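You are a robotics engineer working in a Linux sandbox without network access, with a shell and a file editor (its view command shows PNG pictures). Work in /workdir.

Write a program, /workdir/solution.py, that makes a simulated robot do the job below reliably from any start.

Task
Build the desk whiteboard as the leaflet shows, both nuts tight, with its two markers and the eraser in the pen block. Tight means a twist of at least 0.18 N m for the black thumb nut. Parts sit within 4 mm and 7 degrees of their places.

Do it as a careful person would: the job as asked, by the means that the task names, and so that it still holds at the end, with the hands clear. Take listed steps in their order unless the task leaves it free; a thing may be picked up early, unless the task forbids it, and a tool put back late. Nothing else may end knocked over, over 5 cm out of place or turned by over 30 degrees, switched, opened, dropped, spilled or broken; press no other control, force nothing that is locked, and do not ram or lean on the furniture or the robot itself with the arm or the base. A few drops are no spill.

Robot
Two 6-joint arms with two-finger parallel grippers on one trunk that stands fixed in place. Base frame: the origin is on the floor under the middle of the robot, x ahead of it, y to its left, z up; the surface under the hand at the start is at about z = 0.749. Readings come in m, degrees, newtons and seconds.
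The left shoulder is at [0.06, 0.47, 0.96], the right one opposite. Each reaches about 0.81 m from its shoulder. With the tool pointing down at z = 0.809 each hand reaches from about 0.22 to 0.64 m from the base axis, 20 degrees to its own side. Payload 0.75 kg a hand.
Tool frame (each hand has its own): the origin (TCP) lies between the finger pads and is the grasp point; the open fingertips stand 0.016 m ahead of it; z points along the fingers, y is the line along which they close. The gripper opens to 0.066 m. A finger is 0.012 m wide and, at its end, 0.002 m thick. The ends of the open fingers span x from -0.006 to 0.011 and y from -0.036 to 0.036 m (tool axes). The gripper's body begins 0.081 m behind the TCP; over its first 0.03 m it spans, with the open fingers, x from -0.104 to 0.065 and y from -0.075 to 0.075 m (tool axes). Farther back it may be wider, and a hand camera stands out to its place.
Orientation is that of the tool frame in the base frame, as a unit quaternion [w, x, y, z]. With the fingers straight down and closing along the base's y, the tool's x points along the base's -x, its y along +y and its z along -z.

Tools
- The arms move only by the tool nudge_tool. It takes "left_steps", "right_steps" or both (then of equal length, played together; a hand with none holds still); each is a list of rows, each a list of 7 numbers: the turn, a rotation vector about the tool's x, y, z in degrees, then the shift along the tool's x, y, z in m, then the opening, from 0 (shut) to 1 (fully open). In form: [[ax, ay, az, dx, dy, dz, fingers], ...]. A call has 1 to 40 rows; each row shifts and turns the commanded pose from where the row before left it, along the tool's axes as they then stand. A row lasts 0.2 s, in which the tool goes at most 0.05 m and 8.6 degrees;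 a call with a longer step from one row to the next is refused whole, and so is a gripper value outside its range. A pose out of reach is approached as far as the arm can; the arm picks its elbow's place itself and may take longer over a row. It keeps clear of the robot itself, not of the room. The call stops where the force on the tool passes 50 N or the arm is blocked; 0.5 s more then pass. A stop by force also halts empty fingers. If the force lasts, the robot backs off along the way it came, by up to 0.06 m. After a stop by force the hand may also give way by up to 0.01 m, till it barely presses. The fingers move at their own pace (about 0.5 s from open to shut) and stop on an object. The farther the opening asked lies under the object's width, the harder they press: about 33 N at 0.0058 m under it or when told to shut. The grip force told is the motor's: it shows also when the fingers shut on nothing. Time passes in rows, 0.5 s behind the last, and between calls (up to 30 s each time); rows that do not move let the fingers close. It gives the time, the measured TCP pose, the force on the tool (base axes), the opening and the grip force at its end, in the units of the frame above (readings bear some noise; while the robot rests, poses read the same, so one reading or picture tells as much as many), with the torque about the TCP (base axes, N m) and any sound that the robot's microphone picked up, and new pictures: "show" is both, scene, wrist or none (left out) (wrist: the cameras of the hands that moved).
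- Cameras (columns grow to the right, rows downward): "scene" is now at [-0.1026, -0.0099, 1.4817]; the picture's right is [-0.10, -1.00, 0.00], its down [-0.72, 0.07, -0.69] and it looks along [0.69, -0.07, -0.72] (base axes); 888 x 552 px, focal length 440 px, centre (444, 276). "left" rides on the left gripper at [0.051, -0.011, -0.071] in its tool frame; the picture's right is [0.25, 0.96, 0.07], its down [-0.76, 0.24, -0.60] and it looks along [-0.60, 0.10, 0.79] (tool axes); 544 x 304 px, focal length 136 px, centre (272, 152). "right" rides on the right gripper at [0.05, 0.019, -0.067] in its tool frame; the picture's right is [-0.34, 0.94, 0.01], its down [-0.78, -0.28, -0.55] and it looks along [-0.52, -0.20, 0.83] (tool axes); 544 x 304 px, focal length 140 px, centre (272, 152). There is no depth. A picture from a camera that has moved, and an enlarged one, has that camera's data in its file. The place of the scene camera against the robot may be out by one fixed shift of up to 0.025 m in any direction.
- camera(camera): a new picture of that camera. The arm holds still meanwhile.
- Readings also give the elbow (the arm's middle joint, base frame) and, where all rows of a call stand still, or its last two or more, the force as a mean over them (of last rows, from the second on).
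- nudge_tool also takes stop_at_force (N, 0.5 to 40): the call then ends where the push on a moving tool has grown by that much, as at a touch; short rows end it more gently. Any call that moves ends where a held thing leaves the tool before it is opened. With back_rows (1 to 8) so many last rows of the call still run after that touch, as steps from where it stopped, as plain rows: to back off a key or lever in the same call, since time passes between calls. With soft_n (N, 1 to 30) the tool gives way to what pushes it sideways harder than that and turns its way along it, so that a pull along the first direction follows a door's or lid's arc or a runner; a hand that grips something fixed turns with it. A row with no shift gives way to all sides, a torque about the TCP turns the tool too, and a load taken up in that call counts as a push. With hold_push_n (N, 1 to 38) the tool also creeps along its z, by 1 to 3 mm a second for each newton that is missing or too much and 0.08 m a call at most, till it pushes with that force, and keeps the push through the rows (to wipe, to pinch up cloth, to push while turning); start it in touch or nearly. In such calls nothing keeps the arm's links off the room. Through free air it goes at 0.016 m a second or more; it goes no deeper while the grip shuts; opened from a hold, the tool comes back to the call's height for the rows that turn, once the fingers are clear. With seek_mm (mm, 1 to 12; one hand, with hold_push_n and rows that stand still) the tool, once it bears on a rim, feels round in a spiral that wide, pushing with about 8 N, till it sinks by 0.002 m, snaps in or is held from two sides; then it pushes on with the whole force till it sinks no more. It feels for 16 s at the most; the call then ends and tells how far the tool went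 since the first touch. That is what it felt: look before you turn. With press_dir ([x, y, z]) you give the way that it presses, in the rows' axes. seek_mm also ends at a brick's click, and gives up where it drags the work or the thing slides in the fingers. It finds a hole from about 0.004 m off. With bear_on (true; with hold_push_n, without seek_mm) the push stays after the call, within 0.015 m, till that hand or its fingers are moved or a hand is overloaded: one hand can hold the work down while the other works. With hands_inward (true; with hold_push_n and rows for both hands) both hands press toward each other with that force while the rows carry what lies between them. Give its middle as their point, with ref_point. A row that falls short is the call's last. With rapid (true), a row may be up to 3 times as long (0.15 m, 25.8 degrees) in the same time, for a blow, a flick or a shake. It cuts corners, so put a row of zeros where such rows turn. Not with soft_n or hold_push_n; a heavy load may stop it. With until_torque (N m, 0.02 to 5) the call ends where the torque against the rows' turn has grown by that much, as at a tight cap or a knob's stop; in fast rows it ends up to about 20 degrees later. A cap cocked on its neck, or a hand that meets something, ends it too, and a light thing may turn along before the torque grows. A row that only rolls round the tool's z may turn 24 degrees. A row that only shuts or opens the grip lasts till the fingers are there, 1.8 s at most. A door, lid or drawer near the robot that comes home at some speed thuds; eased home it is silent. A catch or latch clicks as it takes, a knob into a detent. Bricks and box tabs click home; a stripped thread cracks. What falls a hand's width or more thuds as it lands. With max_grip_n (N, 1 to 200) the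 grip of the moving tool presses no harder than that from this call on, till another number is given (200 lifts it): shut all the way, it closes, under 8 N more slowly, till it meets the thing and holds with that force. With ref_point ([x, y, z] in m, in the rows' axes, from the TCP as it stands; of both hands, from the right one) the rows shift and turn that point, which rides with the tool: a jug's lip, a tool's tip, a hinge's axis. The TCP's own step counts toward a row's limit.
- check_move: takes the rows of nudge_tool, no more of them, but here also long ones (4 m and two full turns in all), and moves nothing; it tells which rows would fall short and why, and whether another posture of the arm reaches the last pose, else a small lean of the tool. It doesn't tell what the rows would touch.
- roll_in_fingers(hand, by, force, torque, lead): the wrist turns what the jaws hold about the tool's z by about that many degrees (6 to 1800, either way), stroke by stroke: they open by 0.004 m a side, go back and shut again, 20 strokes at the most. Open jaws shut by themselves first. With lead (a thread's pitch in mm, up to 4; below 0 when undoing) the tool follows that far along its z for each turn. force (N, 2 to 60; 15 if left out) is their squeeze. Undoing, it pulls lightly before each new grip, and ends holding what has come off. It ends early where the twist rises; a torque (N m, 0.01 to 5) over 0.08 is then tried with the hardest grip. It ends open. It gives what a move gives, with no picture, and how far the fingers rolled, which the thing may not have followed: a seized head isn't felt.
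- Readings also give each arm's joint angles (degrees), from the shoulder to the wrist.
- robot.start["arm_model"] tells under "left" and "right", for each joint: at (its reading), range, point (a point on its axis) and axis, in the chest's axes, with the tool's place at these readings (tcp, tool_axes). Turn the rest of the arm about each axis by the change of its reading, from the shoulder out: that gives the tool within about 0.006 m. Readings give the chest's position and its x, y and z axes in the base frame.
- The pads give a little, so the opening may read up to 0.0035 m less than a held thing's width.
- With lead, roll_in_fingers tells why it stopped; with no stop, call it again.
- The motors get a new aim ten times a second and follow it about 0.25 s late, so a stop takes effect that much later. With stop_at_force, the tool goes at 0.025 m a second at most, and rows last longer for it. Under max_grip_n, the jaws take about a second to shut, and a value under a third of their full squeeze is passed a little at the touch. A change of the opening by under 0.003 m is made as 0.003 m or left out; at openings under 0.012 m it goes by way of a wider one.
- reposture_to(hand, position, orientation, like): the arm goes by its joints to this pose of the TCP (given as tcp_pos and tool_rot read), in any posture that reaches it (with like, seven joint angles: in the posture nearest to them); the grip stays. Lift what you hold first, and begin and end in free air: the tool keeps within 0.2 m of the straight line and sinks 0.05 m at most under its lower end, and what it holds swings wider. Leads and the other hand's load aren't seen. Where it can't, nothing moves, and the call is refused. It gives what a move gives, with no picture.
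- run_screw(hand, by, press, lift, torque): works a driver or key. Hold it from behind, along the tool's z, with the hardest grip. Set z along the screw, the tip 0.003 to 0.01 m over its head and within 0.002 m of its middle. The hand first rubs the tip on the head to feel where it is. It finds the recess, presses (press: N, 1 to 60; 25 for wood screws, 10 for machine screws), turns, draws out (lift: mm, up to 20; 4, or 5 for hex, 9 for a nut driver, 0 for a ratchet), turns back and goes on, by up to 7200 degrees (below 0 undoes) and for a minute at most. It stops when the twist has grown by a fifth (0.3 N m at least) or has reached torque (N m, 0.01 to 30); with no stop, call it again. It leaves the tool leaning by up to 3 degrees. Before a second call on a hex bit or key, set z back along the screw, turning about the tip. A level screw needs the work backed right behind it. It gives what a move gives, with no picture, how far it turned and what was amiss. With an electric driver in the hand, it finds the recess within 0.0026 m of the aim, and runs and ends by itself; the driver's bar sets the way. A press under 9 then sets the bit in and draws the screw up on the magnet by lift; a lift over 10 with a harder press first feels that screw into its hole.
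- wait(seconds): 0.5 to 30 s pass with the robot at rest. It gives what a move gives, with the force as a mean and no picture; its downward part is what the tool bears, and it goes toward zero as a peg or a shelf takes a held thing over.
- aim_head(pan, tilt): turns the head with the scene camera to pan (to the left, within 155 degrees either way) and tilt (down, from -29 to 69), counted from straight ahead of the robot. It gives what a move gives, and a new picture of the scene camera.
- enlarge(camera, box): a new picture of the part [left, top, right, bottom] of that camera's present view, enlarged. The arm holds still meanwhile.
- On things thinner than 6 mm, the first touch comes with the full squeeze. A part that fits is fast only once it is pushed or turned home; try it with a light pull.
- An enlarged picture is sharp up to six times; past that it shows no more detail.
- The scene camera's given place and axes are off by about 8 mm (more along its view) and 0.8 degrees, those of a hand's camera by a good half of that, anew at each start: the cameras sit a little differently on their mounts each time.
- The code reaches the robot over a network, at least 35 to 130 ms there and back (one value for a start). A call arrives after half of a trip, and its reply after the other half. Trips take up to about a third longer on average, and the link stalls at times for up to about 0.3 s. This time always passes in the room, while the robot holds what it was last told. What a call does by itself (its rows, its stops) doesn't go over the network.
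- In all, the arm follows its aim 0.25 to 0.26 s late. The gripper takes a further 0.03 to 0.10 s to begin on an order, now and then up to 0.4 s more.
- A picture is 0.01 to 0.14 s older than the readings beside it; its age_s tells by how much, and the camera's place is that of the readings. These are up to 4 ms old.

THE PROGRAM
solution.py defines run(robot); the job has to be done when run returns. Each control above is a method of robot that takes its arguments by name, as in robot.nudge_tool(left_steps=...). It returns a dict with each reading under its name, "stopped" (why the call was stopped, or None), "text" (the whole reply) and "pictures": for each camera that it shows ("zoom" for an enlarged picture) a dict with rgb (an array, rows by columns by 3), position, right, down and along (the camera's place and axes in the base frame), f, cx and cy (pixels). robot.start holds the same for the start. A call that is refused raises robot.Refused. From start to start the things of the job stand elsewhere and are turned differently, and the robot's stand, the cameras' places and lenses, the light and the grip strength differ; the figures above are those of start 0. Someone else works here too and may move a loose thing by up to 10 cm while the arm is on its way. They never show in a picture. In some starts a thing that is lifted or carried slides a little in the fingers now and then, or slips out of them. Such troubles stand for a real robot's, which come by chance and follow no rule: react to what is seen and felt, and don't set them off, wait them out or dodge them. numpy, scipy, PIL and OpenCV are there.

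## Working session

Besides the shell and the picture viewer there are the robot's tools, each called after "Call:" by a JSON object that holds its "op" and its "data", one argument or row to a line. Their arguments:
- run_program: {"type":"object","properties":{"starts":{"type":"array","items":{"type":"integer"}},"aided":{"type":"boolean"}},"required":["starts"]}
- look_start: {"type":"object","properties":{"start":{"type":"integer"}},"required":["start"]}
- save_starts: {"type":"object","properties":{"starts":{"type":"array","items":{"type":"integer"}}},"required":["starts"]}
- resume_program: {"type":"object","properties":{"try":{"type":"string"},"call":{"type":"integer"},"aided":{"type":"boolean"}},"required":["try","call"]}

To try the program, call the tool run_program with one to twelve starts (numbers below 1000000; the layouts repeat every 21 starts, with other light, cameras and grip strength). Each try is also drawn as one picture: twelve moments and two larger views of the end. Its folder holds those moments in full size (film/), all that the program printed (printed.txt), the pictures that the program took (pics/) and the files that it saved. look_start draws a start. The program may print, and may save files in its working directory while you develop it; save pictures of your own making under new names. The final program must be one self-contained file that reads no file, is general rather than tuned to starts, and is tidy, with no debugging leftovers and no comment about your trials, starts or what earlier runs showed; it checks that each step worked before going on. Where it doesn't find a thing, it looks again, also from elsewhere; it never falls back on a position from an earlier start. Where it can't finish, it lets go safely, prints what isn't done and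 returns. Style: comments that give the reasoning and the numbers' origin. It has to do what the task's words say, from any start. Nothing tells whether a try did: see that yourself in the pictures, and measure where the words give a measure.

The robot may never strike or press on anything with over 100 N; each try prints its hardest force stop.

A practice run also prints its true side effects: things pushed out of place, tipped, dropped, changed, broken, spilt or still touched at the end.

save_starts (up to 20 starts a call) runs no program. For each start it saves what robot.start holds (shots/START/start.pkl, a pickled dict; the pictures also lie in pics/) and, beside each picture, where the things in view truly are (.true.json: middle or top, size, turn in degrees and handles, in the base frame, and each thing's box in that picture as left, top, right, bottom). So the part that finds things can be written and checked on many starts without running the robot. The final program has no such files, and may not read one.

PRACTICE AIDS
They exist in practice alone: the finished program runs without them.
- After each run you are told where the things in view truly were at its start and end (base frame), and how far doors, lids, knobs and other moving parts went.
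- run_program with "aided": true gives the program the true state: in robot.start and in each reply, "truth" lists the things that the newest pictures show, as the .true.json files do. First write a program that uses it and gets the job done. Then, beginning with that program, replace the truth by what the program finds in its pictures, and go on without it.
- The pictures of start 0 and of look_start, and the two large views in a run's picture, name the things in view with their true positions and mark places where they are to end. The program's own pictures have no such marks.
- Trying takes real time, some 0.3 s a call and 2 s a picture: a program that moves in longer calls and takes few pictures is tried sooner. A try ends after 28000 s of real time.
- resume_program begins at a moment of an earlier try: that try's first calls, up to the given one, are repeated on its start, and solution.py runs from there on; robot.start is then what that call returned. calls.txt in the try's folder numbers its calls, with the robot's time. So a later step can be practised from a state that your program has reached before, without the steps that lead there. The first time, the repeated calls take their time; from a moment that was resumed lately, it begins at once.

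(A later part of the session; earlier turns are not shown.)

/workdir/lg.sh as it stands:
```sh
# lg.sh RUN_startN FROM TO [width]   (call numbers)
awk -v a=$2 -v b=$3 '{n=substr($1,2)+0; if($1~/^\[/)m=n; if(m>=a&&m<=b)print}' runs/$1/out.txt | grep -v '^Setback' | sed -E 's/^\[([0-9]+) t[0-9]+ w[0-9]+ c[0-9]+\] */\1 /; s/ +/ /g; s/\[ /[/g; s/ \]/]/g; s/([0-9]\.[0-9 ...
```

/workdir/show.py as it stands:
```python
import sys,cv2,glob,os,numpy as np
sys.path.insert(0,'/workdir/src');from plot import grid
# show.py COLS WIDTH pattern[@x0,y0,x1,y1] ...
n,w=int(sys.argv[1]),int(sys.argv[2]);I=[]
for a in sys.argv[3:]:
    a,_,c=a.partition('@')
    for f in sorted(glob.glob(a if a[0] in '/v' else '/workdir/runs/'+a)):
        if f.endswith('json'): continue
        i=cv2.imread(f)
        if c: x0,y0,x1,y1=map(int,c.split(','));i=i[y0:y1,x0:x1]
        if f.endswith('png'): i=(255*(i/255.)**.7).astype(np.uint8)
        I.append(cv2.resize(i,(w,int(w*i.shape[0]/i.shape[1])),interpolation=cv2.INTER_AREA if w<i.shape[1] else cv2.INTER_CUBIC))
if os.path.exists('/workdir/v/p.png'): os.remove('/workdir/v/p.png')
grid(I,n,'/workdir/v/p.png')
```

View /workdir/runs/025_start67/film.png

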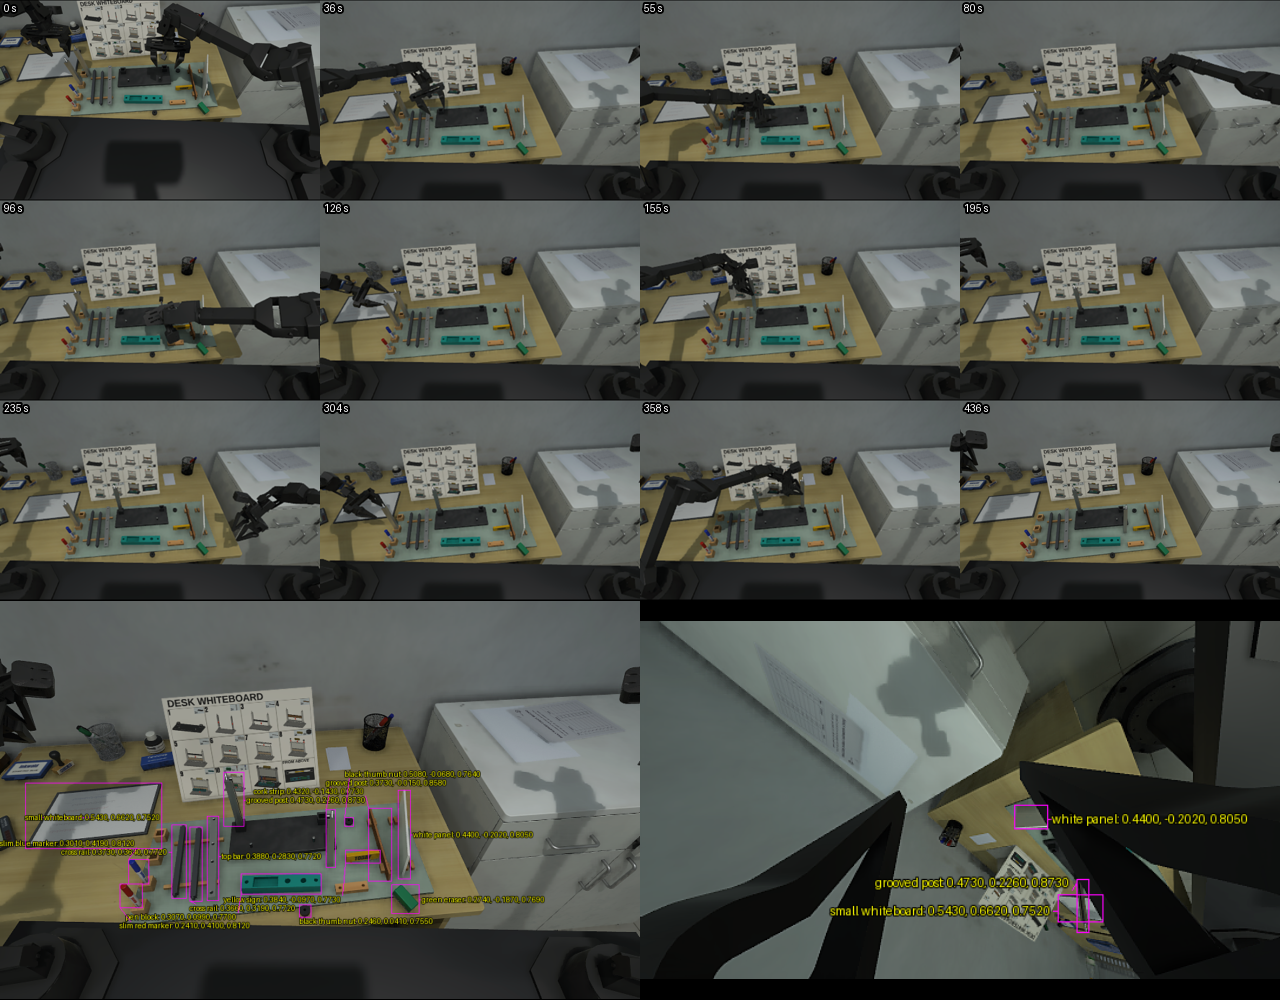

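```bash
cd /workdir && python3 show.py 1 1200 '025_start67/fit/0149_inspect*'; sh lg.sh 025_start67 180 215 150 | cut -c1-150 | grep -v gone | head -30; grep -n "def least_support" -A22 src/b_fitting.py; grep -n "def support" -A10 src/b_fitting.py;  grep -n "def merit" -A16 src/b_fitting.py
```

```text
180 fit inspect post sup 0.4 560 [(np.float64(-71.9), 0.23), (np.float64(-55.4), 0.42), (np.float64(-83.1), 0.26), (np.float64(-94.1), 0.26)] least 0.
180 search post m 8.4 s 0.1 False lean [-279. -311. 4.] up [0.1 -0.9 0.0]
180 search post m 5.2 s 0.5 True [-285. -314. 0.] up [0.1 -0.9 -0.]
180 fit inspect post sup 0.4 313 [(np.float64(-55.2), 0.42), (np.float64(-11.8), 0.43), (np.float64(-20.6), 0.42), (np.float64(-18.4), 0.39), (np.floa
180 plan post direct [inf inf] take inf build [0.9 1.0] best inf left [0. 2.5 53.5] z [0. 0. -1.] y [-1. 0. 0.]
180 SETBACK no grip on the post leads to its place first_grip:1967 < take:2165 < bring:2376 < step:2460 < <lambda>:2550 < persist:2513
190 search post m 1.0 s 0.1 False lean [-295. -332. 8.] up [0.1 -0.9 -0.0]
193 crept
195 fit survey look sup 0.3 207 trim[1.7 -1.2 1.0 0.2 -0.0 -0.3]
196 search post m 6.5 s 0.6 True lean [161. 421. 3.] up [0.9 0.1 0.0]
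200 fit survey look sup 0.4 272 trim[4.3 -2.5 0.8 0.1 -0.2 0.3]
204 fit inspect post sup 0.3 492 [(np.float64(-40.6), 0.33), (np.float64(-23.3), 0.42), (np.float64(-21.7), 0.39), (np.float64(-33.2), 0.35)] least 0.
204 search post m 0.0 s 0.2 False lean [156. 422. 4.] up [0.9 0.1 0.0]
204 search post m 4.8 s 0.1 False lean [159. 409. 2.] up [-0.9 -0.1 -0.0]
204 fit inspect post sup 0.3 498 [(np.float64(-28.4), 0.37)] least 0.1 0.2 [-9.7 -3.4 7.3 163.9 28.1 2.6]
204 SETBACK the post is not where it was seen inspect:1734 < fetch:2446 < step:2455 < <lambda>:2550 < persist:2513
214 search block m 64.0 s 0.8 True [-169. 7. 14.] up [0. 0. 1.]
214 search blue marker m 11.3 s 0.5 True [-138. 350. 60.] up [0. -0. 1.]
214 search red marker m 9.7 s 0.5 True [-203. 349. 60.] up [0. -0. 1.]
214 search bar m 50.4 s 0.7 True [-60. 195. 16.] up [-0. -0. 1.]
214 search rail m 27.5 s 0.7 True [-79. 237. 17.] up [-0. -0. 1.]
214 search rail m 25.9 s 0.6 True [-67. 284. 17.] up [-0. -0. 1.]
214 search post m 5.1 s 0.4 True lean [41. 432. 8.] up [0.7 0.7 -0.0]
214 search nut m 11.1 s 0.6 True [-241. -48. -2.] up [-0. -0. 1.]
214 search nut m 10.2 s 0.6 True [27. -196. 7.] up [0. -0. 1.]
228:    def least_support(self, body, camera=None):
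229-        """The same share along the body's weakest axis: a bar that has slid lengthwise is off at its ends alone."""
230-        good, total = np.full(3, 0.4), np.ones(3)
231-        for p in self.probes:
232-            if p.body is body and camera in (None, p.picture.camera):
233-                good += (p.agreement() * p.weight) @ p.facing ** 2
234-                total += p.weight @ p.facing ** 2
235-        return float((good / total).min())
236-
237-    def merit(self, body=None, chance=0.35):
238-        """How many more of the edge pieces lie on an edge than would by chance."""
239-        return float(sum((p.agreement() - chance) @ (p.weight / p.crowding())
240-                         for p in self.probes if body in (None, p.body)))
241-
242-    def covariance(self, node):
243-        k = 6 * self.free.index(node)
244-        return self.cov[k:k + 6, k:k + 6]
220:    def support(self, body=None, camera=None):
221-        """The share of the edge pieces that lie on an edge, and their number."""
222-        probes = [p for p in self.probes if body in (None, p.body) and camera in (None, p.picture.camera)]
223-        if not probes:
224-            return 0.0, 0
225-        weight = np.concatenate([p.weight for p in probes])
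226-        return float(np.concatenate([p.agreement() for p in probes]) @ weight / weight.sum()), len(weight)
227-
228-    def least_support(self, body, camera=None):
229-        """The same share along the body's weakest axis: a bar that has slid lengthwise is off at its ends alone."""
230-        good, total = np.full(3, 0.4), np.ones(3)
237:    def merit(self, body=None, chance=0.35):
238-        """How many more of the edge pieces lie on an edge than would by chance."""
239-        return float(sum((p.agreement() - chance) @ (p.weight / p.crowding())
240-                         for p in self.probes if body in (None, p.body)))
241-
242-    def covariance(self, node):
243-        k = 6 * self.free.index(node)
244-        return self.cov[k:k + 6, k:k + 6]
```

View /workdir/v/p.png

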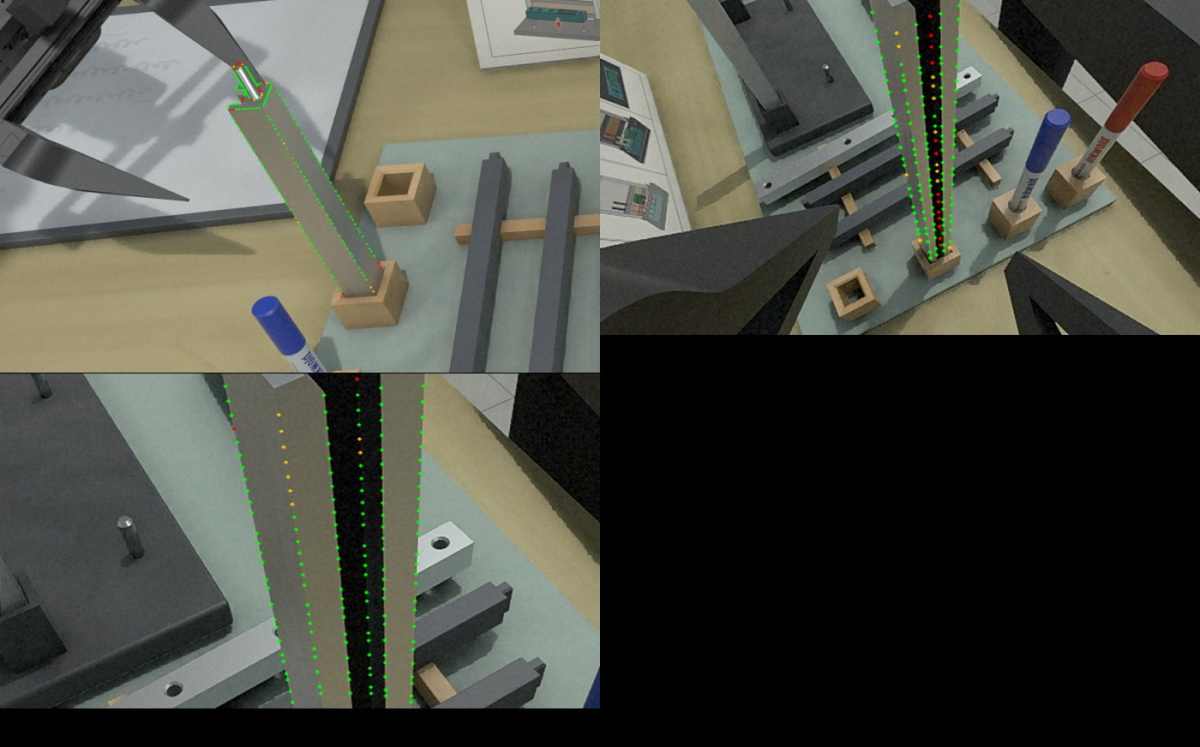

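```bash
cd /workdir && sh lg.sh 025_start68 80 164 170 | grep -v "usual\|slid\|mates" | head -48; echo; sh lg.sh 025_start73 304 408 170 | grep -v "usual\|slid" | tail -n +8| head -52
```

```text
80 ===== left post
89 fit survey look sup 0.7 238 trim[-0.2 -0.3 0.0 -0.0 -0.1 -0.0]
93 fit inspect post sup 0.8 276 [(np.float64(77.6), 0.87), (np.float64(41.8), 0.56), (np.float64(-13.2), 0.38), (np.float64(35.6), 0.6)] least 0.4 0.7 [0.8 0.3 0.3 0.1 -0
93 search post m 54.4 s 0.7 True [-41. 349. 108.] up [-0. 0. 1.]
93 search post m 11.3 s 0.4 False [-42. 350. 108.] up [-0. -0. 1.]
93 fit inspect post sup 0.8 276 [(np.float64(77.5), 0.87), (np.float64(77.6), 0.87), (np.float64(41.8), 0.56), (np.float64(11.7), 0.46), (np.float64(35.5), 0.6)] least 0.
93 SETBACK the post is not where it was seen inspect:1734 < fetch:2446 < step:2455 < <lambda>:2550 < persist:2513
103 search post m 37.4 s 0.8 True [-42. 349. 109.] up [0. 0. 1.]
106 fit survey look sup 0.7 234 trim[0.1 -0.5 0.7 0.1 -0.0 0.0]
110 fit inspect post sup 0.8 346 [(np.float64(93.8), 0.82), (np.float64(36.8), 0.54), (np.float64(27.3), 0.53), (np.float64(42.9), 0.59)] least 0.6 0.7 [0.0 -0.1 -0.1 -0.
110 plan post direct [3.8 inf] take 0.9 build [0.9 inf] best 3.8 left [0. 9.1 146.9] z [-0. -0.8 -0.5] y [1. 0. -0.]
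113 pre err [-1.9 0.9 0.2 -0.0 -0.0 0.0] F [-10. 1. 3.] gap 32.9
117 fit survey take sup 0.6 564 post 0.6 227 trim[1.2 -0.8 -0.0 0.1 0.0 -0.0]
117 moved [-0.2 0.0 0.0 0.0 0.0 0.4] least 0.55
118 near err [0.7 0.3 -0.0 -0.0 -0.0 -0.1] F [-10. 2. 3.] gap 32.9
119 at err [-1.8 -2.8 1.7 -0.3 -0.2 -0.2] F [-19. 4. 7.] gap 32.9
120 arrive [-1.5 0.4 0.6 0.0 0.0 -0.0] bias [-0.0 -0.3 0.3 0.6 0.0 -0.6]
121 shut on 17.8 err [-1.2 0.0 0.7 0.1 0.0 -0.1] F [-16. 4. 6.] gap 16.8
122 lifted err [0.3 -0. -3.8 0.3 0.5 0.] F [2. -3. -6.] gap 16.8
125 crept
128 fit survey held sup 0.4 354 post 0.8 182 trim[1.2 0.0 0.1 0.1 0.0 -0.0]
128 build left 1.0 end [0. 0.] [-18. 45. 56. -60. 71. 91.]
132 fit survey hover sup 0.4 720 post 0.8 185 trim[-0.1 0.0 1.2 0.0 0.2 -0.0]
133 near err [0.4 0.3 -0.0 0.2 0. -0.0] F [3. 0. 4.] gap 16.8 h 35.6 keys [0.3 0.8 0.]
136 fit survey near sup 0.3 721 post 0.8 191 trim[0.1 0.4 1.9 0.0 0.2 -0.1]
137 arrive [-0.0 -0.4 -0.5 0.1 0.4 0.0] bias [-0.0 -0.0 0.0 0.1 0.0 -0.1]
138 arrive [-0.2 -1.4 1.1 0.0 -0.1 -0.2] bias [-0.0 0.0 -0.1 0.2 0.0 -0.2]
139 arrive [-0.6 -0.3 0.3 0.1 0.0 -0.1] bias [-0.0 -0.0 -0.1 0.2 0.1 -0.3]
139 entry err [-0.6 -0.3 0.3 0.1 0.0 -0.1] F [3. -1. 3.] gap 16.8 h 29.1 keys [-0.7 0.0 0.]
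140 to 16 err [2.4 0.0 10.8 -1.0 0.8 0.9] F [1. 1. 10.] gap 16.8 h 27.1 keys [0.7 -2.6 0.]
141 wiggle err [1.5 -1.4 11.0 -1.3 -0.2 0.3] F [18. -6. 2.] gap 16.8 h 27.3 keys [2.4 -4.7 0.]
142 wiggle err [1.4 -1.0 10.9 -1.2 -0.3 0.4] F [20. -6. 0.] gap 16.8 h 27.2 keys [2.6 -4.0 0.]
143 wiggle err [1.3 -1.3 10.9 -1.1 -0.6 0.2] F [20. -6. 1.] gap 16.8 h 27.1 keys [3.3 -3.9 0.]
144 near err [-0.2 1.4 -1.5 -0.3 -0.0 0.1] F [2. -1. 4.] gap 16.8 h 34.3 keys [0.0 0.6 0.]
147 fit survey near sup 0.4 724 post 0.8 194 trim[-0. 0.6 2.2 0.0 0.2 -0.2]
148 arrive [-1.1 -0.9 -1.2 0.0 0.2 -0.1] bias [-0.0 -0.0 0.2 0.0 -0.0 -0.]
149 arrive [0.6 1.6 -0.0 -0.1 -0.2 0.0] bias [0. -0.1 0.3 -0. -0.0 0.1]
150 arrive [1.0 0.2 0.2 -0.0 -0.2 -0.0] bias [0.0 -0.0 0.1 0.0 0. 0.2]
151 arrive [-0.3 0.4 0.2 0.0 0.0 0.0] bias [0.0 -0.0 0.2 0.0 0. 0.1]
151 entry err [-0.3 0.4 0.2 0.0 0.0 0.0] F [1. 0. 4.] gap 16.8 h 29.0 keys [-0.5 0.5 0.]
152 to 16 err [1.9 0.4 11.2 -1.0 0.7 0.8] F [-0. 1. 10.] gap 16.8 h 27.5 keys [0.5 -2.2 0.]
153 wiggle err [0.6 -1.4 11.4 -0.8 -0.1 0.3] F [19. -6. -0.] gap 16.8 h 27.6 keys [1.4 -3.5 0.]
154 wiggle err [1.5 -1.6 11.3 -0.9 -0.0 0.3] F [19. -7. 1.] gap 16.8 h 27.5 keys [1.9 -4.0 0.]
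155 wiggle err [1.3 -1.2 11.3 -0.8 -0.0 0.3] F [19. -6. 0.] gap 16.8 h 27.5 keys [1.8 -3.2 0.]
156 near err [-0.3 0.4 -1.2 0.1 0.4 0.0] F [-9. 4. 2.] gap 16.8 h 34.5 keys [-1.5 0.7 0.]
159 fit survey near sup 0.3 723 post 0.8 192 trim[0.0 0.6 2.4 0.0 0.2 -0.1]
160 arrive [0.0 -0.0 1.3 -0.1 -0.0 0.1] bias [0.0 -0.1 0.3 0.0 0.0 0.0]
160 entry err [0.0 -0.0 1.3 -0.1 -0.0 0.1] F [1. -0. 2.] gap 16.8 h 30.2 keys [0.2 -0.4 0.]

320 pre err [0.8 0.7 1.8 0.1 -0.2 0.3] F [3. 2. 5.] gap 20.9
324 fit survey take sup 0.7 940 cork 0.8 134 trim[0.5 0.3 0.5 -0.1 -0.1 0.1]
324 moved [0.2 1.3 0.0 1.8 -0.5 0.3] least 0.80
325 near err [0.4 -0.8 -1.0 -0.0 0.0 0.1] F [2. 1. 6.] gap 20.9
326 at err [0.1 -1.0 -0.3 -0.0 0.1 0.] F [3. 2. 4.] gap 20.9
327 shut on 5.7 err [0.2 -0.4 -0.9 0.1 -0.1 0.1] F [5. 3. 8.] gap 4.7
328 lifted err [-0.4 -0.5 -1.8 0.1 0.0 -0.2] F [-1. -1. -8.] gap 4.3
331 fit survey held sup 0.6 687 cork 0.6 92 trim[0.6 0.2 0.4 -0.2 -0.1 0.1]
331 build right inf end [0. 0.] [0. 0. 0. 0. 0. 0.]
331 hand over [-12.2 -19.6 16.5] z [0.9 0.2 0.] y [0. -0. -1.] [[63.0, 26.0, 94.0, 64.0, -52.0, 17.0], [-38.0, 16.0, 75.0, -25.0, 60.0, 40.0]]
337 crept
340 fit survey held sup 0.6 423 cork 0.7 212 trim[0.5 -0.3 -1.0 -0.3 0.1 -0.3]
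341 pre err [-0.7 -1.7 0.3 -0.1 0.2 -0.1] F [-7. 5. -1.] gap 47.9
345 crept
349 fit survey over sup 0.6 751 cork 0.8 250 trim[0.0 -0.7 -0.0 0.0 0.1 -0.0] trim[0.6 -0.1 -1.1 -0.4 0.1 -0.3]
350 near err [0.3 1.0 0.3 0.3 0.1 0.0] F [-0. 0. 3.] gap 47.9
351 at err [0.2 1.0 1.3 -0.1 -0.0 -0.2] F [-9. 8. -0.] gap 47.9
352 shut on 33.1 err [0.1 0.7 1.2 -0.1 -0.0 -0.2] F [-7. 6. 1.] gap 32.0
354 open err [-0.3 -2.7 -1.4 -0.0 -0.1 0.0] F [0. 2. 2.] gap 19.4
359 fit survey held sup 0.6 675 cork 0.8 227 trim[-0.1 -0.6 0.1 0.0 0.0 -0.0]
359 build left 3.4 end [24. 0.2] [-55. 34. 91. 129. 47. -50.]
365 fit survey hover sup 0.8 412 cork 0.9 258 post 0.0 0 post 0.7 200 trim[-2.2 -1.9 -0.3 -0. 0.2 -0.3]
365 mates [0. 0. 0. 0. -0. -0.] [0.0 0.2 0.1 0.3 0.9 0.3]
366 near err [-1.9 0.4 -0.0 0.1 0.1 -0.0] F [2. -2. 5.] gap 32.0 h 166.2 keys [-1.7 -1.4 -8.6 -2.1 -1.2 0.0]
371 fit survey near sup 0.8 431 cork 0.8 258 post 0.4 6 post 0.7 213 trim[-2.0 -1.7 -0.0 -0.0 0.1 -0.3]
371 mates [0.0 0. 0.0 -0.1 0.3 -0.0] [0.0 0.2 0.0 0.0 -0.0 0.2]
372 arrive [-0.6 0.1 0.2 0.0 0.1 -0.2] bias [-0.0 -0.1 0.1 -0.2 -0.0 0.2]
373 arrive [-1.3 0.1 0.5 0.0 0.0 -0.2] bias [-0.1 -0.3 0.3 -0.1 -0.0 0.1]
374 arrive [0.0 0.4 -0.6 -0.3 0.1 -0.1] bias [-0.0 -0.3 0.3 0.0 -0.1 -0.1]
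374 entry err [0.0 0.4 -0.6 -0.3 0.1 -0.1] F [1. -1. 5.] gap 32.0 h 159.7 keys [0.3 -1.4 -10.4 -0.4 -1.2 0.0]
375 to 137 err [0.7 -2.2 8.6 -0.2 -1.5 -0.1] F [-6. 8. 7.] gap 32.0 h 146.3 keys [1.8 -2.2 -0.4 0.9 -2.2 0.0]
376 wiggle err [-0.4 -1.4 6.7 1.0 -1.1 -0.2] F [8. -11. -4.] gap 32.0 h 145.9 keys [0.5 -1.2 0.0 -0.7 -1.1 -4.5]
377 wiggle err [-0.8 -2.2 6.4 1.2 -1.3 -0.1] F [8. -10. -2.] gap 32.0 h 145.9 keys [0.1 -1.9 0.0 -0.7 -1.9 -5.]
378 wiggle err [0.1 -1.0 7.0 0.8 -1.1 -0.2] F [8. -10. -3.] gap 32.0 h 145.8 keys [1.1 -0.8 0.0 -0.2 -0.8 -3.5]
379 near err [0.8 -0.0 1.2 -0.0 0.0 0.1] F [-0. 0. 3.] gap 32.0 h 167.9 keys [0.6 -1.6 -9.3 1.1 -1.4 0.0]
384 fit survey near sup 0.8 431 cork 0.8 255 post 0.0 0 post 0.7 216 trim[-2.1 -1.5 -0.2 -0.0 0.2 -0.3]
384 mates [0. -0. 0. 0. 0. -0.] [0.0 0.2 -0.0 -0.0 0. 0.1]
385 arrive [0.1 -1.4 -1.1 0.2 0.2 -0.0] bias [-0.0 -0.2 0.1 -0.3 -0.2 0.2]
386 arrive [-1.2 -1.3 -0.9 -0.0 -0.1 -0.0] bias [-0.1 -0.1 0.1 -0.2 -0.1 0.2]
387 arrive [-1.0 0.1 -0.8 -0.1 0.1 0.0] bias [-0.1 -0.1 0.2 -0.3 -0.1 0.1]
388 arrive [-0.7 -0.5 -0.3 -0.0 -0.0 -0.1] bias [-0.2 -0.1 0.2 -0.2 -0.1 0.0]
389 arrive [0.2 -0.8 -0.1 -0.0 -0.0 -0.0] bias [-0.2 -0.1 0.1 -0.2 -0.1 0.0]
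389 entry err [0.2 -0.8 -0.1 -0.0 -0.0 -0.0] F [1. -1. 4.] gap 32.0 h 159.6 keys [0.5 -2.5 -9.3 0.1 -2.3 0.0]
390 to 137 err [0.0 -0.8 6.4 1.1 -1.4 -0.2] F [-7. 8. 5.] gap 32.0 h 145.7 keys [0.9 -0.5 0.0 -0.0 -0.4 -4.6]
391 wiggle err [0.1 -0.1 6.6 0.9 -1.0 0.0] F [8. -11. -4.] gap 32.0 h 145.5 keys [0.4 0.1 0.0 0.4 0.1 -3.7]
392 wiggle err [-1.0 -0.7 6.6 0.9 -1.1 -0.4] F [9. -11. -4.] gap 32.0 h 145.5 keys [0.0 -0.7 0.0 -1.7 -0.7 -3.8]
393 wiggle err [-0.1 -1.1 6.4 1.0 -1. -0.2] F [8. -11. -3.] gap 32.0 h 145.5 keys [0.7 -0.9 0.0 -0.4 -0.8 -4.3]
394 near err [-0.1 0.0 -0.5 0.0 -0.0 -0.0] F [0. -1. 4.] gap 32.0 h 165.9 keys [0.0 -1.6 -8.8 -0.2 -1.4 0.0]
399 fit survey near sup 0.7 436 cork 0.8 259 post 0.1 3 post 0.7 217 trim[-2.0 -1.2 -0.0 -0.1 0.2 -0.3]
399 mates [0. 0.0 0.0 -0.1 0.1 -0.0] [0.0 0.2 -0.0 0.0 0. -0.0]
400 arrive [-0.5 0.2 -0.0 -0.1 0.0 -0.2] bias [-0.1 -0.1 0.2 -0.0 -0.1 -0.2]
401 arrive [-0.7 -1.0 -0.4 0.2 0.0 0.2] bias [-0.2 -0.1 0.1 -0.2 -0.1 0.0]
```

```bash
cd /workdir && python3 show.py 2 800 '025_start68/fit/0117*' '025_start68/fit/0128*' '025_start73/fit/0365*' '025_start73/fit/0371*'; cat show.py
```

```text
import sys,cv2,glob,os,numpy as np
sys.path.insert(0,'/workdir/src');from plot import grid
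# show.py COLS WIDTH pattern[@x0,y0,x1,y1] ...
n,w=int(sys.argv[1]),int(sys.argv[2]);I=[]
for a in sys.argv[3:]:
    a,_,c=a.partition('@')
    for f in sorted(glob.glob(a if a[0] in '/v' else '/workdir/runs/'+a)):
        if f.endswith('json'): continue
        i=cv2.imread(f)
        if c: x0,y0,x1,y1=map(int,c.split(','));i=i[y0:y1,x0:x1]
        if f.endswith('png'): i=(255*(i/255.)**.7).astype(np.uint8)
        I.append(cv2.resize(i,(w,int(w*i.shape[0]/i.shape[1])),interpolation=cv2.INTER_AREA if w<i.shape[1] else cv2.INTER_CUBIC))
if os.path.exists('/workdir/v/p.png'): os.remove('/workdir/v/p.png')
grid(I,n,'/workdir/v/p.png')
```

View /workdir/v/p.png

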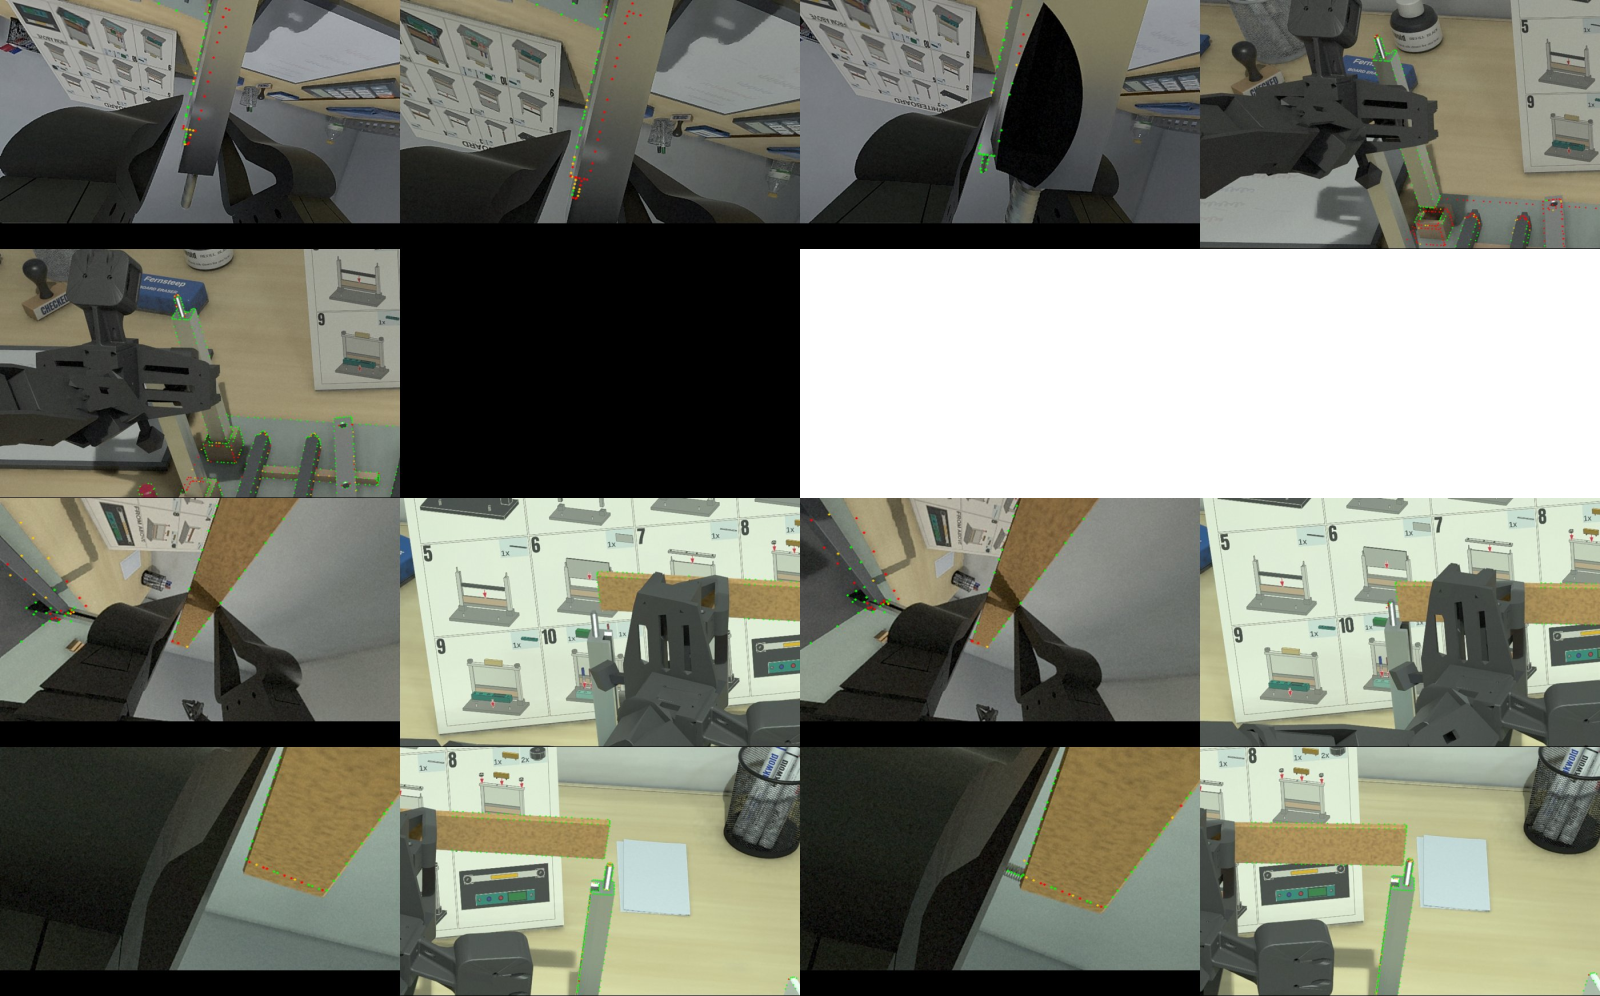

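```bash
cd /workdir && cat exp/playback.py; cat exp/sub.py; sed -n 1,219p src/b_fitting.py; ls runs/025_start73 runs/025_start73/pics | head -20
```

```text
# python3 exp/playback.py RUN : replays a run's own solution.py against its log and dumps every survey as a case
import sys,os,pickle,glob,shutil,cv2,types
run=sys.argv[1];d='/workdir/runs/'+run
s,L=pickle.load(open(d+'/log.pkl','rb'))
F=[f for f in sorted(glob.glob(d+'/pics/*.png'),key=lambda f:(int(os.path.basename(f).split('_')[0]),f))]
F=F[len(F)-sum(len(l['pics']) for l in L):]
for l in L:
    for c in sorted(l['pics']): l['pics'][c]['file']=F.pop(0);assert c in l['pics'][c]['file']
for c,p in s.get('pictures',{}).items():
    f=d+'/pics/000_%s.png'%c
    if os.path.exists(f): p['rgb']=cv2.imread(f)[...,::-1]
class Play:
    start=s;Refused=KeyError;k=0
    def __getattr__(o,name):
        def call(**a):
            l=L[o.k];o.k+=1;assert l['name']==name,(o.k,l['name'],name)
            return dict(l['r'],pictures={c:dict(p,rgb=cv2.imread(p['file'])[...,::-1]) for c,p in l['pics'].items()})
        return call
os.makedirs('/tmp/pb',exist_ok=True);os.chdir('/tmp/pb')
m=types.ModuleType('sol');sys.modules['sol']=m;exec(compile(open(d+'/solution.py').read(),'sol','exec'),m.__dict__)
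m.Logged.fitlog=lambda *a:None;m.Logged.save=lambda s:None
old=m.Cell.survey;P=Play()
def survey(self,priors,views,mishap=None):
    R=self.robot;pics=[]
    for k,v in enumerate(views):
        p=dict(list(L[P.k+k]['pics'].values())[0]);f='/workdir/data/cases/%s_%s'%(run,os.path.basename(p['file']));shutil.copy(p['file'],f);p['file']=f;pics.append((v[0],p))
    truth=[t for k in range(len(views)) for t in L[P.k+k]['r'].get('truth',[])]
    n=R.base+len(R.log);R.checkpoint((self,priors,pics,mishap,truth),'x');shutil.move('state_x_%d.pkl'%n,'/workdir/data/cases/%s_%04d_%s_%s.pkl'%(run,n,R.tag,list(priors)[0].name.replace(' ','')))
    return old(self,priors,views,mishap)
m.Cell.survey=survey
m.run(P);print(run,P.k,len(L),open('out.txt').read().split('\n')[-2][:150])
def sub(p,a,b):
    s=open(p).read();assert s.count(a)>=1,(p,a);open(p,'w').write(s.replace(a,b))
def between(p,a,b,new):
    s=open(p).read();i=s.index(a);j=s.index(b,i) if b else len(s);open(p,'w').write(s[:i]+new+s[j:])


# ----------------------------------------------------------------------------
# Fitting shapes to pictures. The read poses of hands and cameras are off by
# millimetres and degrees, so all that has to be exact is measured by laying
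# the parts' edges on the edges in (enlarged) pictures.
# ----------------------------------------------------------------------------
RANDOM = np.random.default_rng(0)
STRAY = 0.4        # the odds that an edge piece does not show, against those of a perfect match


def camera_pose(data):
    u, _, v = np.linalg.svd(np.column_stack([data["right"], data["down"], data["along"]]))
    return pose(1000 * np.array(data["position"]), u @ v)


class Lens:
    def __init__(self, data, camera):
        self.camera = camera
        self.f = data["f"]
        self.centre = np.array([data["cx"], data["cy"]]) - 0.5     # pixel middles lie at halves
        self.size = np.array(data["rgb"].shape[1::-1])

    def project(self, points):
        q = apply(inverse(self.camera.T), points)
        return self.centre + self.f * q[..., :2] / np.maximum(q[..., 2:], 1e-3), q[..., 2]

    def shows(self, points, border=0):
        uv, depth = self.project(points)
        return (depth > 10) & (uv > border).all(-1) & (uv < self.size - 1 - border).all(-1)

    def rays(self, uv):
        q = (np.asarray(uv, float) - self.centre) / self.f
        return np.concatenate([q, np.ones_like(q[..., :1])], -1) @ self.camera.T[:3, :3].T

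    def on_level(self, uv, z):
        eye, ray = self.camera.T[:3, 3], self.rays(uv)
        return eye + ray * (z - eye[2]) / np.minimum(ray[..., 2:], -1e-3)


class Camera(Body):
    def __init__(self, name, data, T, parent):
        super().__init__(name, None, T, parent)
        self.lens = Lens(data, self)
        self.cast = np.array([-0.12, -0.04, 4.75])      # the framing board's tones in it; measured when it shows


class Picture(Lens):
    def __init__(self, data, camera):
        super().__init__(data, camera)
        self.rgb = np.ascontiguousarray(data["rgb"], np.float32)
        self.smooth = cv2.GaussianBlur(self.rgb, (0, 0), 0.7)
        # Most of a picture is plain, so the median slope measures its grain.
        slope = np.linalg.norm(self.smooth[::3, 2:] - self.smooth[::3, :-2], axis=2)
        self.grain = float(np.median(slope)) + 0.5

    def sample(self, uv, image=None):
        flat = np.asarray(uv, np.float32).reshape(-1, uv.shape[-2], 2)
        out = cv2.remap(self.smooth if image is None else image, flat, None, cv2.INTER_LINEAR,
                        borderMode=cv2.BORDER_REPLICATE)
        return out.reshape(uv.shape[:-1] + out.shape[2:])


def unhidden(eye, points, bodies):
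    clear = np.ones(len(points), bool)
    for body in bodies:
        back = inverse(body.T)
        left = np.flatnonzero(clear)
        clear[left] = ~body.shape.hides(apply(back, eye), apply(back, points[left]), body.margin)
    return clear


def edge_pieces(picture, body, others, spacing=9.0):
    """The pieces of a body's edges that a picture should show: point, direction, half length, weight."""
    T, eye = body.T, picture.camera.T[:3, 3]
    P = body.shape.pieces
    view = P[:, :3] - apply(inverse(T), eye)
    far = np.linalg.norm(view, axis=1)
    across = np.cross(P[:, 3:6], view / far[:, None])
    slant = np.linalg.norm(across, axis=1)
    # Long edges are thinned more: the short ones alone fix a part along its length.
    keep = P[:, 15] < Shape.PIECE * slant * picture.f / far / (spacing * np.clip(P[:, 14] / 25, 0.4, 1.6))
    # A rounded edge shows where the line of sight grazes it, between its two faces.
    out = unit(across) * P[:, 7:8]
    keep &= ((out * P[:, 8:11]).sum(1) >= 0) & ((out * P[:, 11:14]).sum(1) >= 0) & (slant > 0.12)
    points = apply(T, P[:, :3] + out)
    keep &= picture.shows(points, 4)
    chosen = np.flatnonzero(keep)
    chosen = chosen[unhidden(eye, points[chosen], [body] + [b for b in others if b is not body])]
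    P = P[chosen]
    return points[chosen], P[:, 3:6] @ T[:3, :3].T, P[:, 6], 1 / np.sqrt(1 + P[:, 14] / 60)


class Probes:
    """For each edge piece in a picture: the picture's edges that lie across from it."""

    CANDIDATES = 7

    def __init__(self, picture, body, others, free, spacing):
        self.picture, self.body = picture, body
        self.points, self.along, half, self.weight = edge_pieces(picture, body, others, spacing)
        C = picture.camera.T
        self.uv, depth = picture.project(self.points)
        ahead = picture.project(self.points + 0.1 * self.along)[0] - self.uv
        self.half = np.minimum(half * np.linalg.norm(ahead, axis=1) / 0.1, 7.0)
        self.tangent = unit(ahead)
        self.normal = self.tangent @ np.array([[0.0, 1.0], [-1.0, 0.0]])
        tilt = ((self.uv - picture.centre) * self.normal).sum(1) / picture.f
        pull = (np.column_stack([self.normal, -tilt]) * (picture.f / depth)[:, None]) @ C[:3, :3].T
        self.facing = unit(pull) @ body.T[:3, :3]
        self.jacobian = np.zeros((len(pull), 6 * len(free)))
        for k, node in enumerate(free):
            sign = (node in body.chain()) - (node in picture.camera.chain())
            lever = self.points - node.T[:3, 3]
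            self.jacobian[:, 6 * k:6 * k + 6] = sign * np.hstack([pull, np.cross(lever, pull)])

    def search(self, reach):
        reach = int(min(max(reach, 4), 70)) + 4
        steps = np.arange(-reach - 1, reach + 2.0)
        taps = np.linspace(-1, 1, 7)[:, None, None] * (self.half[:, None] * self.tangent)
        uv = (self.uv + taps)[:, :, None] + steps[:, None] * self.normal[:, None]
        profile = self.picture.sample(uv).mean(0)
        slope = np.linalg.norm(profile[:, 2:] - profile[:, :-2], axis=2)
        before, here, after = slope[:, 2:-4], slope[:, 3:-3], slope[:, 4:-2]
        # Edges of things are sharp and shadows soft: only what stands out of its surroundings counts.
        sharp = (here - 0.8 * np.minimum(slope[:, :-6], slope[:, 6:])) / self.picture.grain
        sharp = np.where((here > before) & (here >= after), sharp, 0) ** 2
        trust = sharp / (sharp + 2.5 * (4 / (1 + self.half))[:, None])
        offset = steps[4:-4] + 0.5 * (before - after) / np.minimum(before + after - 2 * here, -1e-6)
        best = np.argsort(-trust * np.exp(-0.7 * (steps[4:-4] / reach) ** 2), axis=1)[:, :self.CANDIDATES]
        self.offsets = np.clip(np.take_along_axis(offset, best, 1), -reach, reach)
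        self.trust = np.take_along_axis(trust, best, 1)

    def crowding(self):
        """How many of the body's edges fall together in the picture at each piece."""
        apart = self.uv[:, None] - self.uv
        along, across = (np.einsum("nmi,ni->nm", apart, axis) for axis in (self.tangent, self.normal))
        near = np.exp(-np.minimum((along / 14) ** 2 + (across / 1.8) ** 2, 30)) * (self.tangent @ self.tangent.T) ** 8
        own = np.linalg.norm(np.cross(self.points[:, None] - self.points, self.along[:, None]), axis=2) < 0.7
        return near.sum(1) / (near * own).sum(1)

    def agreement(self, blur=0.9):
        return (self.trust * np.exp(-0.5 * (self.offsets / blur) ** 2)).max(1)


def best_twists(probes, mean, cov, tries):
    """The twists that lay most edge pieces on edges: annealed soft matching from several guesses."""
    J, weight, offsets, trust = (np.concatenate([getattr(p, name) for p in probes]).astype(np.float32)
                                 for name in ("jacobian", "weight", "offsets", "trust"))
    information, root = np.linalg.inv(cov), np.linalg.cholesky(cov)
    wander = np.sqrt(((J @ cov) * J).sum(1)).astype(np.float32)
    fine = np.full(len(J), 0.8, np.float32)

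    def matches(moves, blur):
        return trust.T * np.exp(-0.5 * np.minimum(((offsets.T - moves[:, None]) / blur) ** 2, 40))

    def settled(x, blurs):
        for blur in blurs:
            like = matches(x.astype(np.float32) @ J.T, blur)
            total = like.sum(1) + 1e-9
            aim = (like * offsets.T).sum(1) / total
            grip = (weight * total / (total + STRAY) / blur ** 2).astype(float)
            H = (J.T * grip[:, None, :]) @ J + information
            x = np.linalg.solve(H, ((grip * aim) @ J + information @ mean)[..., None])[..., 0]
        score = np.log1p(matches(x.astype(np.float32) @ J.T, fine).max(1) / STRAY) @ weight
        score = score - 0.5 * (((x - mean) @ information) * (x - mean)).sum(1)
        return score.max(), x[score.argmax()], H[score.argmax()]

    def most_promising(guesses, blur, count):
        table = np.log1p(matches(np.arange(-80, 81, dtype=np.float32)[:, None], blur).max(1) / STRAY)
        few = np.arange(0, len(J), 1 + len(J) // 700)
        cells = np.clip(np.rint(guesses @ J[few].T).astype(int) + 80, 0, 160)
        return guesses[np.argsort(-(table[cells, few] @ weight[few]))[:count]]

    best = settled(np.zeros((1, len(mean))), [fine * k for k in (1.9, 1.25, 1)])
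    for again in range(4 if tries > 1 else 0):
        guesses = mean + RANDOM.normal(size=((10 if again else 100) * tries, len(mean))) @ root.T
        if again:
            # Several bodies are seldom all guessed right at once: keep some as they are, and try the others anew.
            kept = np.repeat(RANDOM.random((len(guesses), len(mean) // 6)) < 0.5, 6, axis=1)
            guesses = np.where(kept, best[1], guesses)[~kept.all(1)]
        coarse = np.clip((0.3, 0.15, 0.08, 0.15)[again] * wander, 1.2, 9)
        blurs = [np.maximum(coarse * k, 0.9) for k in (1.3, 1, 1, 0.7, 0.7, 0.5, 0.35, 0.25, 0.15)] + [fine] * 2
        best = max(best, settled(most_promising(guesses, coarse, tries), blurs), key=lambda found: found[0])
    globals().get("SCORES", []).append(best[0])  #DEV
    return best[1], np.linalg.inv(best[2])


class Fit:
    """Moves the bodies in priors ({body: covariance}) till the shapes of seen match the pictures."""

    def __init__(self, pictures, seen, others, priors, tries=12, rounds=3, spacing=9.0):
        self.free = list(priors)
        begin = [node.local.copy() for node in self.free]
        cov = np.zeros((6 * len(priors), 6 * len(priors)))
        for k, node in enumerate(self.free):
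            cov[6 * k:6 * k + 6, 6 * k:6 * k + 6] = priors[node]
        self.cov = cov
        pairs = [(p, b) for p in pictures for b in seen
                 if not priors or set(priors) & (set(b.chain()) ^ set(p.camera.chain()))]
        for n in range(rounds + 1):
            probes = [Probes(p, b, others, self.free, spacing) for p, b in pairs]
            self.probes = [p for p in probes if len(p.uv)]
            wander = [np.sqrt(((p.jacobian @ cov) * p.jacobian).sum(1)).max() for p in self.probes]
            # While the first guess is far off, its linear picture of the matter is too: search twice.
            wide = tries > 1 and (n == 0 or n == 1 and rounds > 2 and max(wander, default=0) > 10)
            for p, w in zip(self.probes, wander):
                p.search(2.5 * w / (1 + 2 * n) if wide else 4)
            if n == rounds or not self.probes or not self.free:
                break
            mean = np.concatenate([twist_between(node.T, (node.parent.T if node.parent else np.eye(4)) @ T)
                                   for node, T in zip(self.free, begin)])
            if wide and n:
                x, self.cov = best_twists(self.probes, 0 * mean, cov / 9, tries)
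            else:
                x, self.cov = best_twists(self.probes, mean, cov, tries if wide else 1)
            for k, node in sorted(enumerate(self.free), key=lambda item: -len(item[1].chain())):
                node.T = twisted(node.T, x[6 * k:6 * k + 6])

runs/025_start73:
calls.txt
film
film.png
fit
log.pkl
out.txt
pics
printed.txt
solution.py
state_cal_83.pkl
state_left_post_135.pkl
state_lower_rail_304.pkl
state_right_post_214.pkl

runs/025_start73/pics:
000_left.json
000_left.png
000_right.json
000_right.png
```

```bash
cd /workdir && ls -l runs/025_start73/*.pkl; ls runs/025_start73/pics | tail -4; du -sh runs/025_start73 runs; df -h /workdir | tail -1; cat exp/cases.py; sed -n 1,139p src/c_kit.py
```

```text
-rw-r--r-- 1 agent agent 1196949 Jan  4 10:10 runs/025_start73/log.pkl
-rw-r--r-- 1 agent agent 2763637 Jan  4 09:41 runs/025_start73/state_cal_83.pkl
-rw-r--r-- 1 agent agent 2763912 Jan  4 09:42 runs/025_start73/state_left_post_135.pkl
-rw-r--r-- 1 agent agent 2764438 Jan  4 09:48 runs/025_start73/state_lower_rail_304.pkl
-rw-r--r-- 1 agent agent 2764170 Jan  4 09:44 runs/025_start73/state_right_post_214.pkl
741_zoom.json
741_zoom.png
742_zoom.json
742_zoom.png
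145M	runs/025_start73
1.5G	runs
/dev/vda        252G  4.9G   77G   6% /
exec(open('/workdir/exp/dev.py').read());exec(open('/workdir/exp/devrun.py').read())
class Quiet:
    tag=''
    def say(s,*a): pass
    def fitlog(s,*a): pass
def case(path):
    class U(pickle.Unpickler):
        def persistent_load(_,n): return Quiet() if n=='robot' else globals()[n]
    cell,priors,pics,mishap,truth=U(open(path,'rb')).load()
    return cell,priors,[Picture(dict(p,rgb=cv2.imread(p['file'])[...,::-1]),c) for c,p in pics],mishap,truth


# ----------------------------------------------------------------------------
# The kit, measured from enlarged pictures. All parts share one scale, a few
# percent off these figures, which is measured anew on the board. Each part's
# frame lies as in the finished whiteboard: origin in the middle of its
# underside, x away from the robot, y to the left, z up. The foot's frame, with
# z = 0 on the framing board, is the one that places are given in.
# ----------------------------------------------------------------------------
PLATE, SOCKET_TOP, FRAME_X, POST_Y, STUD_Y = 16.0, 42.0, 35.0, 120.0, 123.0
POST_BODY, POST_LENGTH, SPAN = 195.4, 218.4, 232.4
RAIL, CORK, PANEL, BAR = 14.0, 35.0, 105.0, 12.0
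PIN_X, PIN_Y, PIN_TOP = -36.0, 88.0, 34.0
BLOCK, PEG, BOARD = 28.0, 9.0, 9.0
HOLE_YS, POCKET_Y = (56.0, 16.0), -39.3
POST_TOP = PLATE + POST_BODY
SIDES = (1, -1)


def foot_shape(shape):
    shape.box(0, 0, 0, PLATE, 130, 300, 3.7)
    for side in SIDES:
        shape.box(FRAME_X, side * POST_Y, PLATE, SOCKET_TOP, 29, 29)
        shape.opening(FRAME_X, side * POST_Y, SOCKET_TOP, 21.5, 21.5)
        shape.rod(PIN_X, side * PIN_Y, PLATE, PIN_TOP - 1.6, 4)


def board_shape(shape):
    shape.box(-60, 0, -BOARD, 0, 320, 760, 1.7)
    for x in (40, -40):                                 # holders of the posts
        shape.box(x, 350, 0, 26, 31.3, 31.3)
        shape.opening(x, 350, 26, 22, 22)
    for x in (-120, -185):                              # holders of the markers
        shape.box(x, 350, 0, 28, 30, 30)
        shape.ring(x, 350, 28, 7.9)
    for x in (10, -130):                                # bearers under the rails and the bar
        shape.box(x, 240, 0, 10, 9.6, 140)
    for x, y, side in itertools.product((20, -140), (-270, -335), SIDES):
        shape.box(x, y + side * 8.5, 0, 13.5, 24, 10)   # slots of the cork and the panel
    shape.box(-188, -170, 0, 14, 23.5, 83.5)            # holder of the sign


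def post_shape(shape):
    # The groove faces -y. It is 7 wide and opens to 10.2 at the top.
    def section(half):
        return [(9, -9), (9, 9), (-9, 9), (-9, -9), (-half, -9), (-half, -3), (half, -3), (half, -9)]

    shape.outline(section(5.1), POST_BODY)
    shape.outline(section(3.5), 0)
    for x, y in section(3.5):
        shape.edge((x, y, 0), (x, y, POST_BODY - 2))
    shape.solid(0, 3, 0, POST_BODY, 18, 12)
    for side in SIDES:
        shape.solid(side * 6.25, -6, 0, POST_BODY - 1, 5.5, 6)
    shape.rod(0, STUD_Y - POST_Y, POST_BODY, POST_LENGTH - 1.2, 3, rings=(0,))
    shape.ring(0, STUD_Y - POST_Y, POST_LENGTH, 2)


def rail_shape(shape):
    # The tongues at its ends are 5.9 thick, and 4.4 at their bevelled top and bottom.
    half = [(7, 110.4), (2.2, 110.4), (2.2, SPAN / 2)]
    half += [(-x, y) for x, y in half[::-1]]
    section = half + [(-x, -y) for x, y in half]
    for z in (0, RAIL):
        shape.outline(section, z)
    for x, y in section:
        x = math.copysign(max(abs(x), 2.95), x)
        shape.edge((x, y, 0.7), (x, y, RAIL - 0.7))
    shape.solid(0, 0, 0, RAIL, RAIL, 220.8)
    for side in SIDES:
        shape.solid(0, side * (SPAN + 220.8) / 4, 0, RAIL, 5.9, (SPAN - 220.8) / 2)


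def cork_shape(shape):
    shape.box(0, 0, 0, CORK, 6, SPAN)


def panel_shape(shape):
    shape.box(0, 0, 0, PANEL, 6, SPAN)


def bar_shape(shape):
    shape.box(0, 0, 0, BAR, 20, 272)
    for y, side, z in itertools.product((30, STUD_Y), SIDES, (0, BAR)):
        shape.ring(0, side * y, z, 4.5)


def sign_shape(shape):
    shape.box(0, 0, PEG, 36, 12.3, 90.2, 1.6)
    for side in SIDES:
        shape.rod(0, side * 30, 0, PEG, 3, rings=(0,))


def nut_shape(shape):
    shape.rod(0, 0, 3, 15, 13)
    shape.rod(0, 0, 0, 3, 8, rings=(0,))
    for z in (0, 15):
        shape.ring(0, 0, z, 3.25)


def block_shape(shape):
    shape.box(0, 0, 0, BLOCK, 36, 200)
    for side, z in itertools.product(SIDES, (0, BLOCK)):
        shape.ring(0, side * PIN_Y, z, 4.7)
    for y in HOLE_YS:
        shape.ring(0, y, BLOCK, 7.1)
    shape.opening(0, POCKET_Y, BLOCK, 30.4, 63)


def marker_shape(shape):
    shape.rod(0, 0, 0, 68, 6.45, rings=(0,))
    shape.rod(0, 0, 68, 112, 6.9)


def eraser_shape(shape):
    shape.box(0, 0, 7, 32, 25.6, 59.6, 1.9)
    shape.box(0, 0, 0, 7, 25.4, 58.6)


def made(recipe, scale):
    shape = Shape(scale)
    recipe(shape)
    return shape.done()


class Part(Body):
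    def __init__(self, name, recipe, scale, parent=None):
        super().__init__(name, made(recipe, scale), None, parent)
        self.recipe, self.found = recipe, False
        self.sways = False      # it leans or has play, and so is no landmark
        self.bad_grips = []     # tool poses at which the fingers did not get it
        self.mirages = []       # where the scene camera seemed to show it, and a close look did not


# The loose parts, the easiest to find first: what is known can't be taken for anything else.
KIT = [("block", block_shape), ("blue marker", marker_shape), ("red marker", marker_shape), ("cork", cork_shape),
       ("panel", panel_shape), ("eraser", eraser_shape), ("sign", sign_shape), ("bar", bar_shape),
       ("rail", rail_shape), ("rail", rail_shape), ("post", post_shape), ("post", post_shape),
       ("nut", nut_shape), ("nut", nut_shape)]
```

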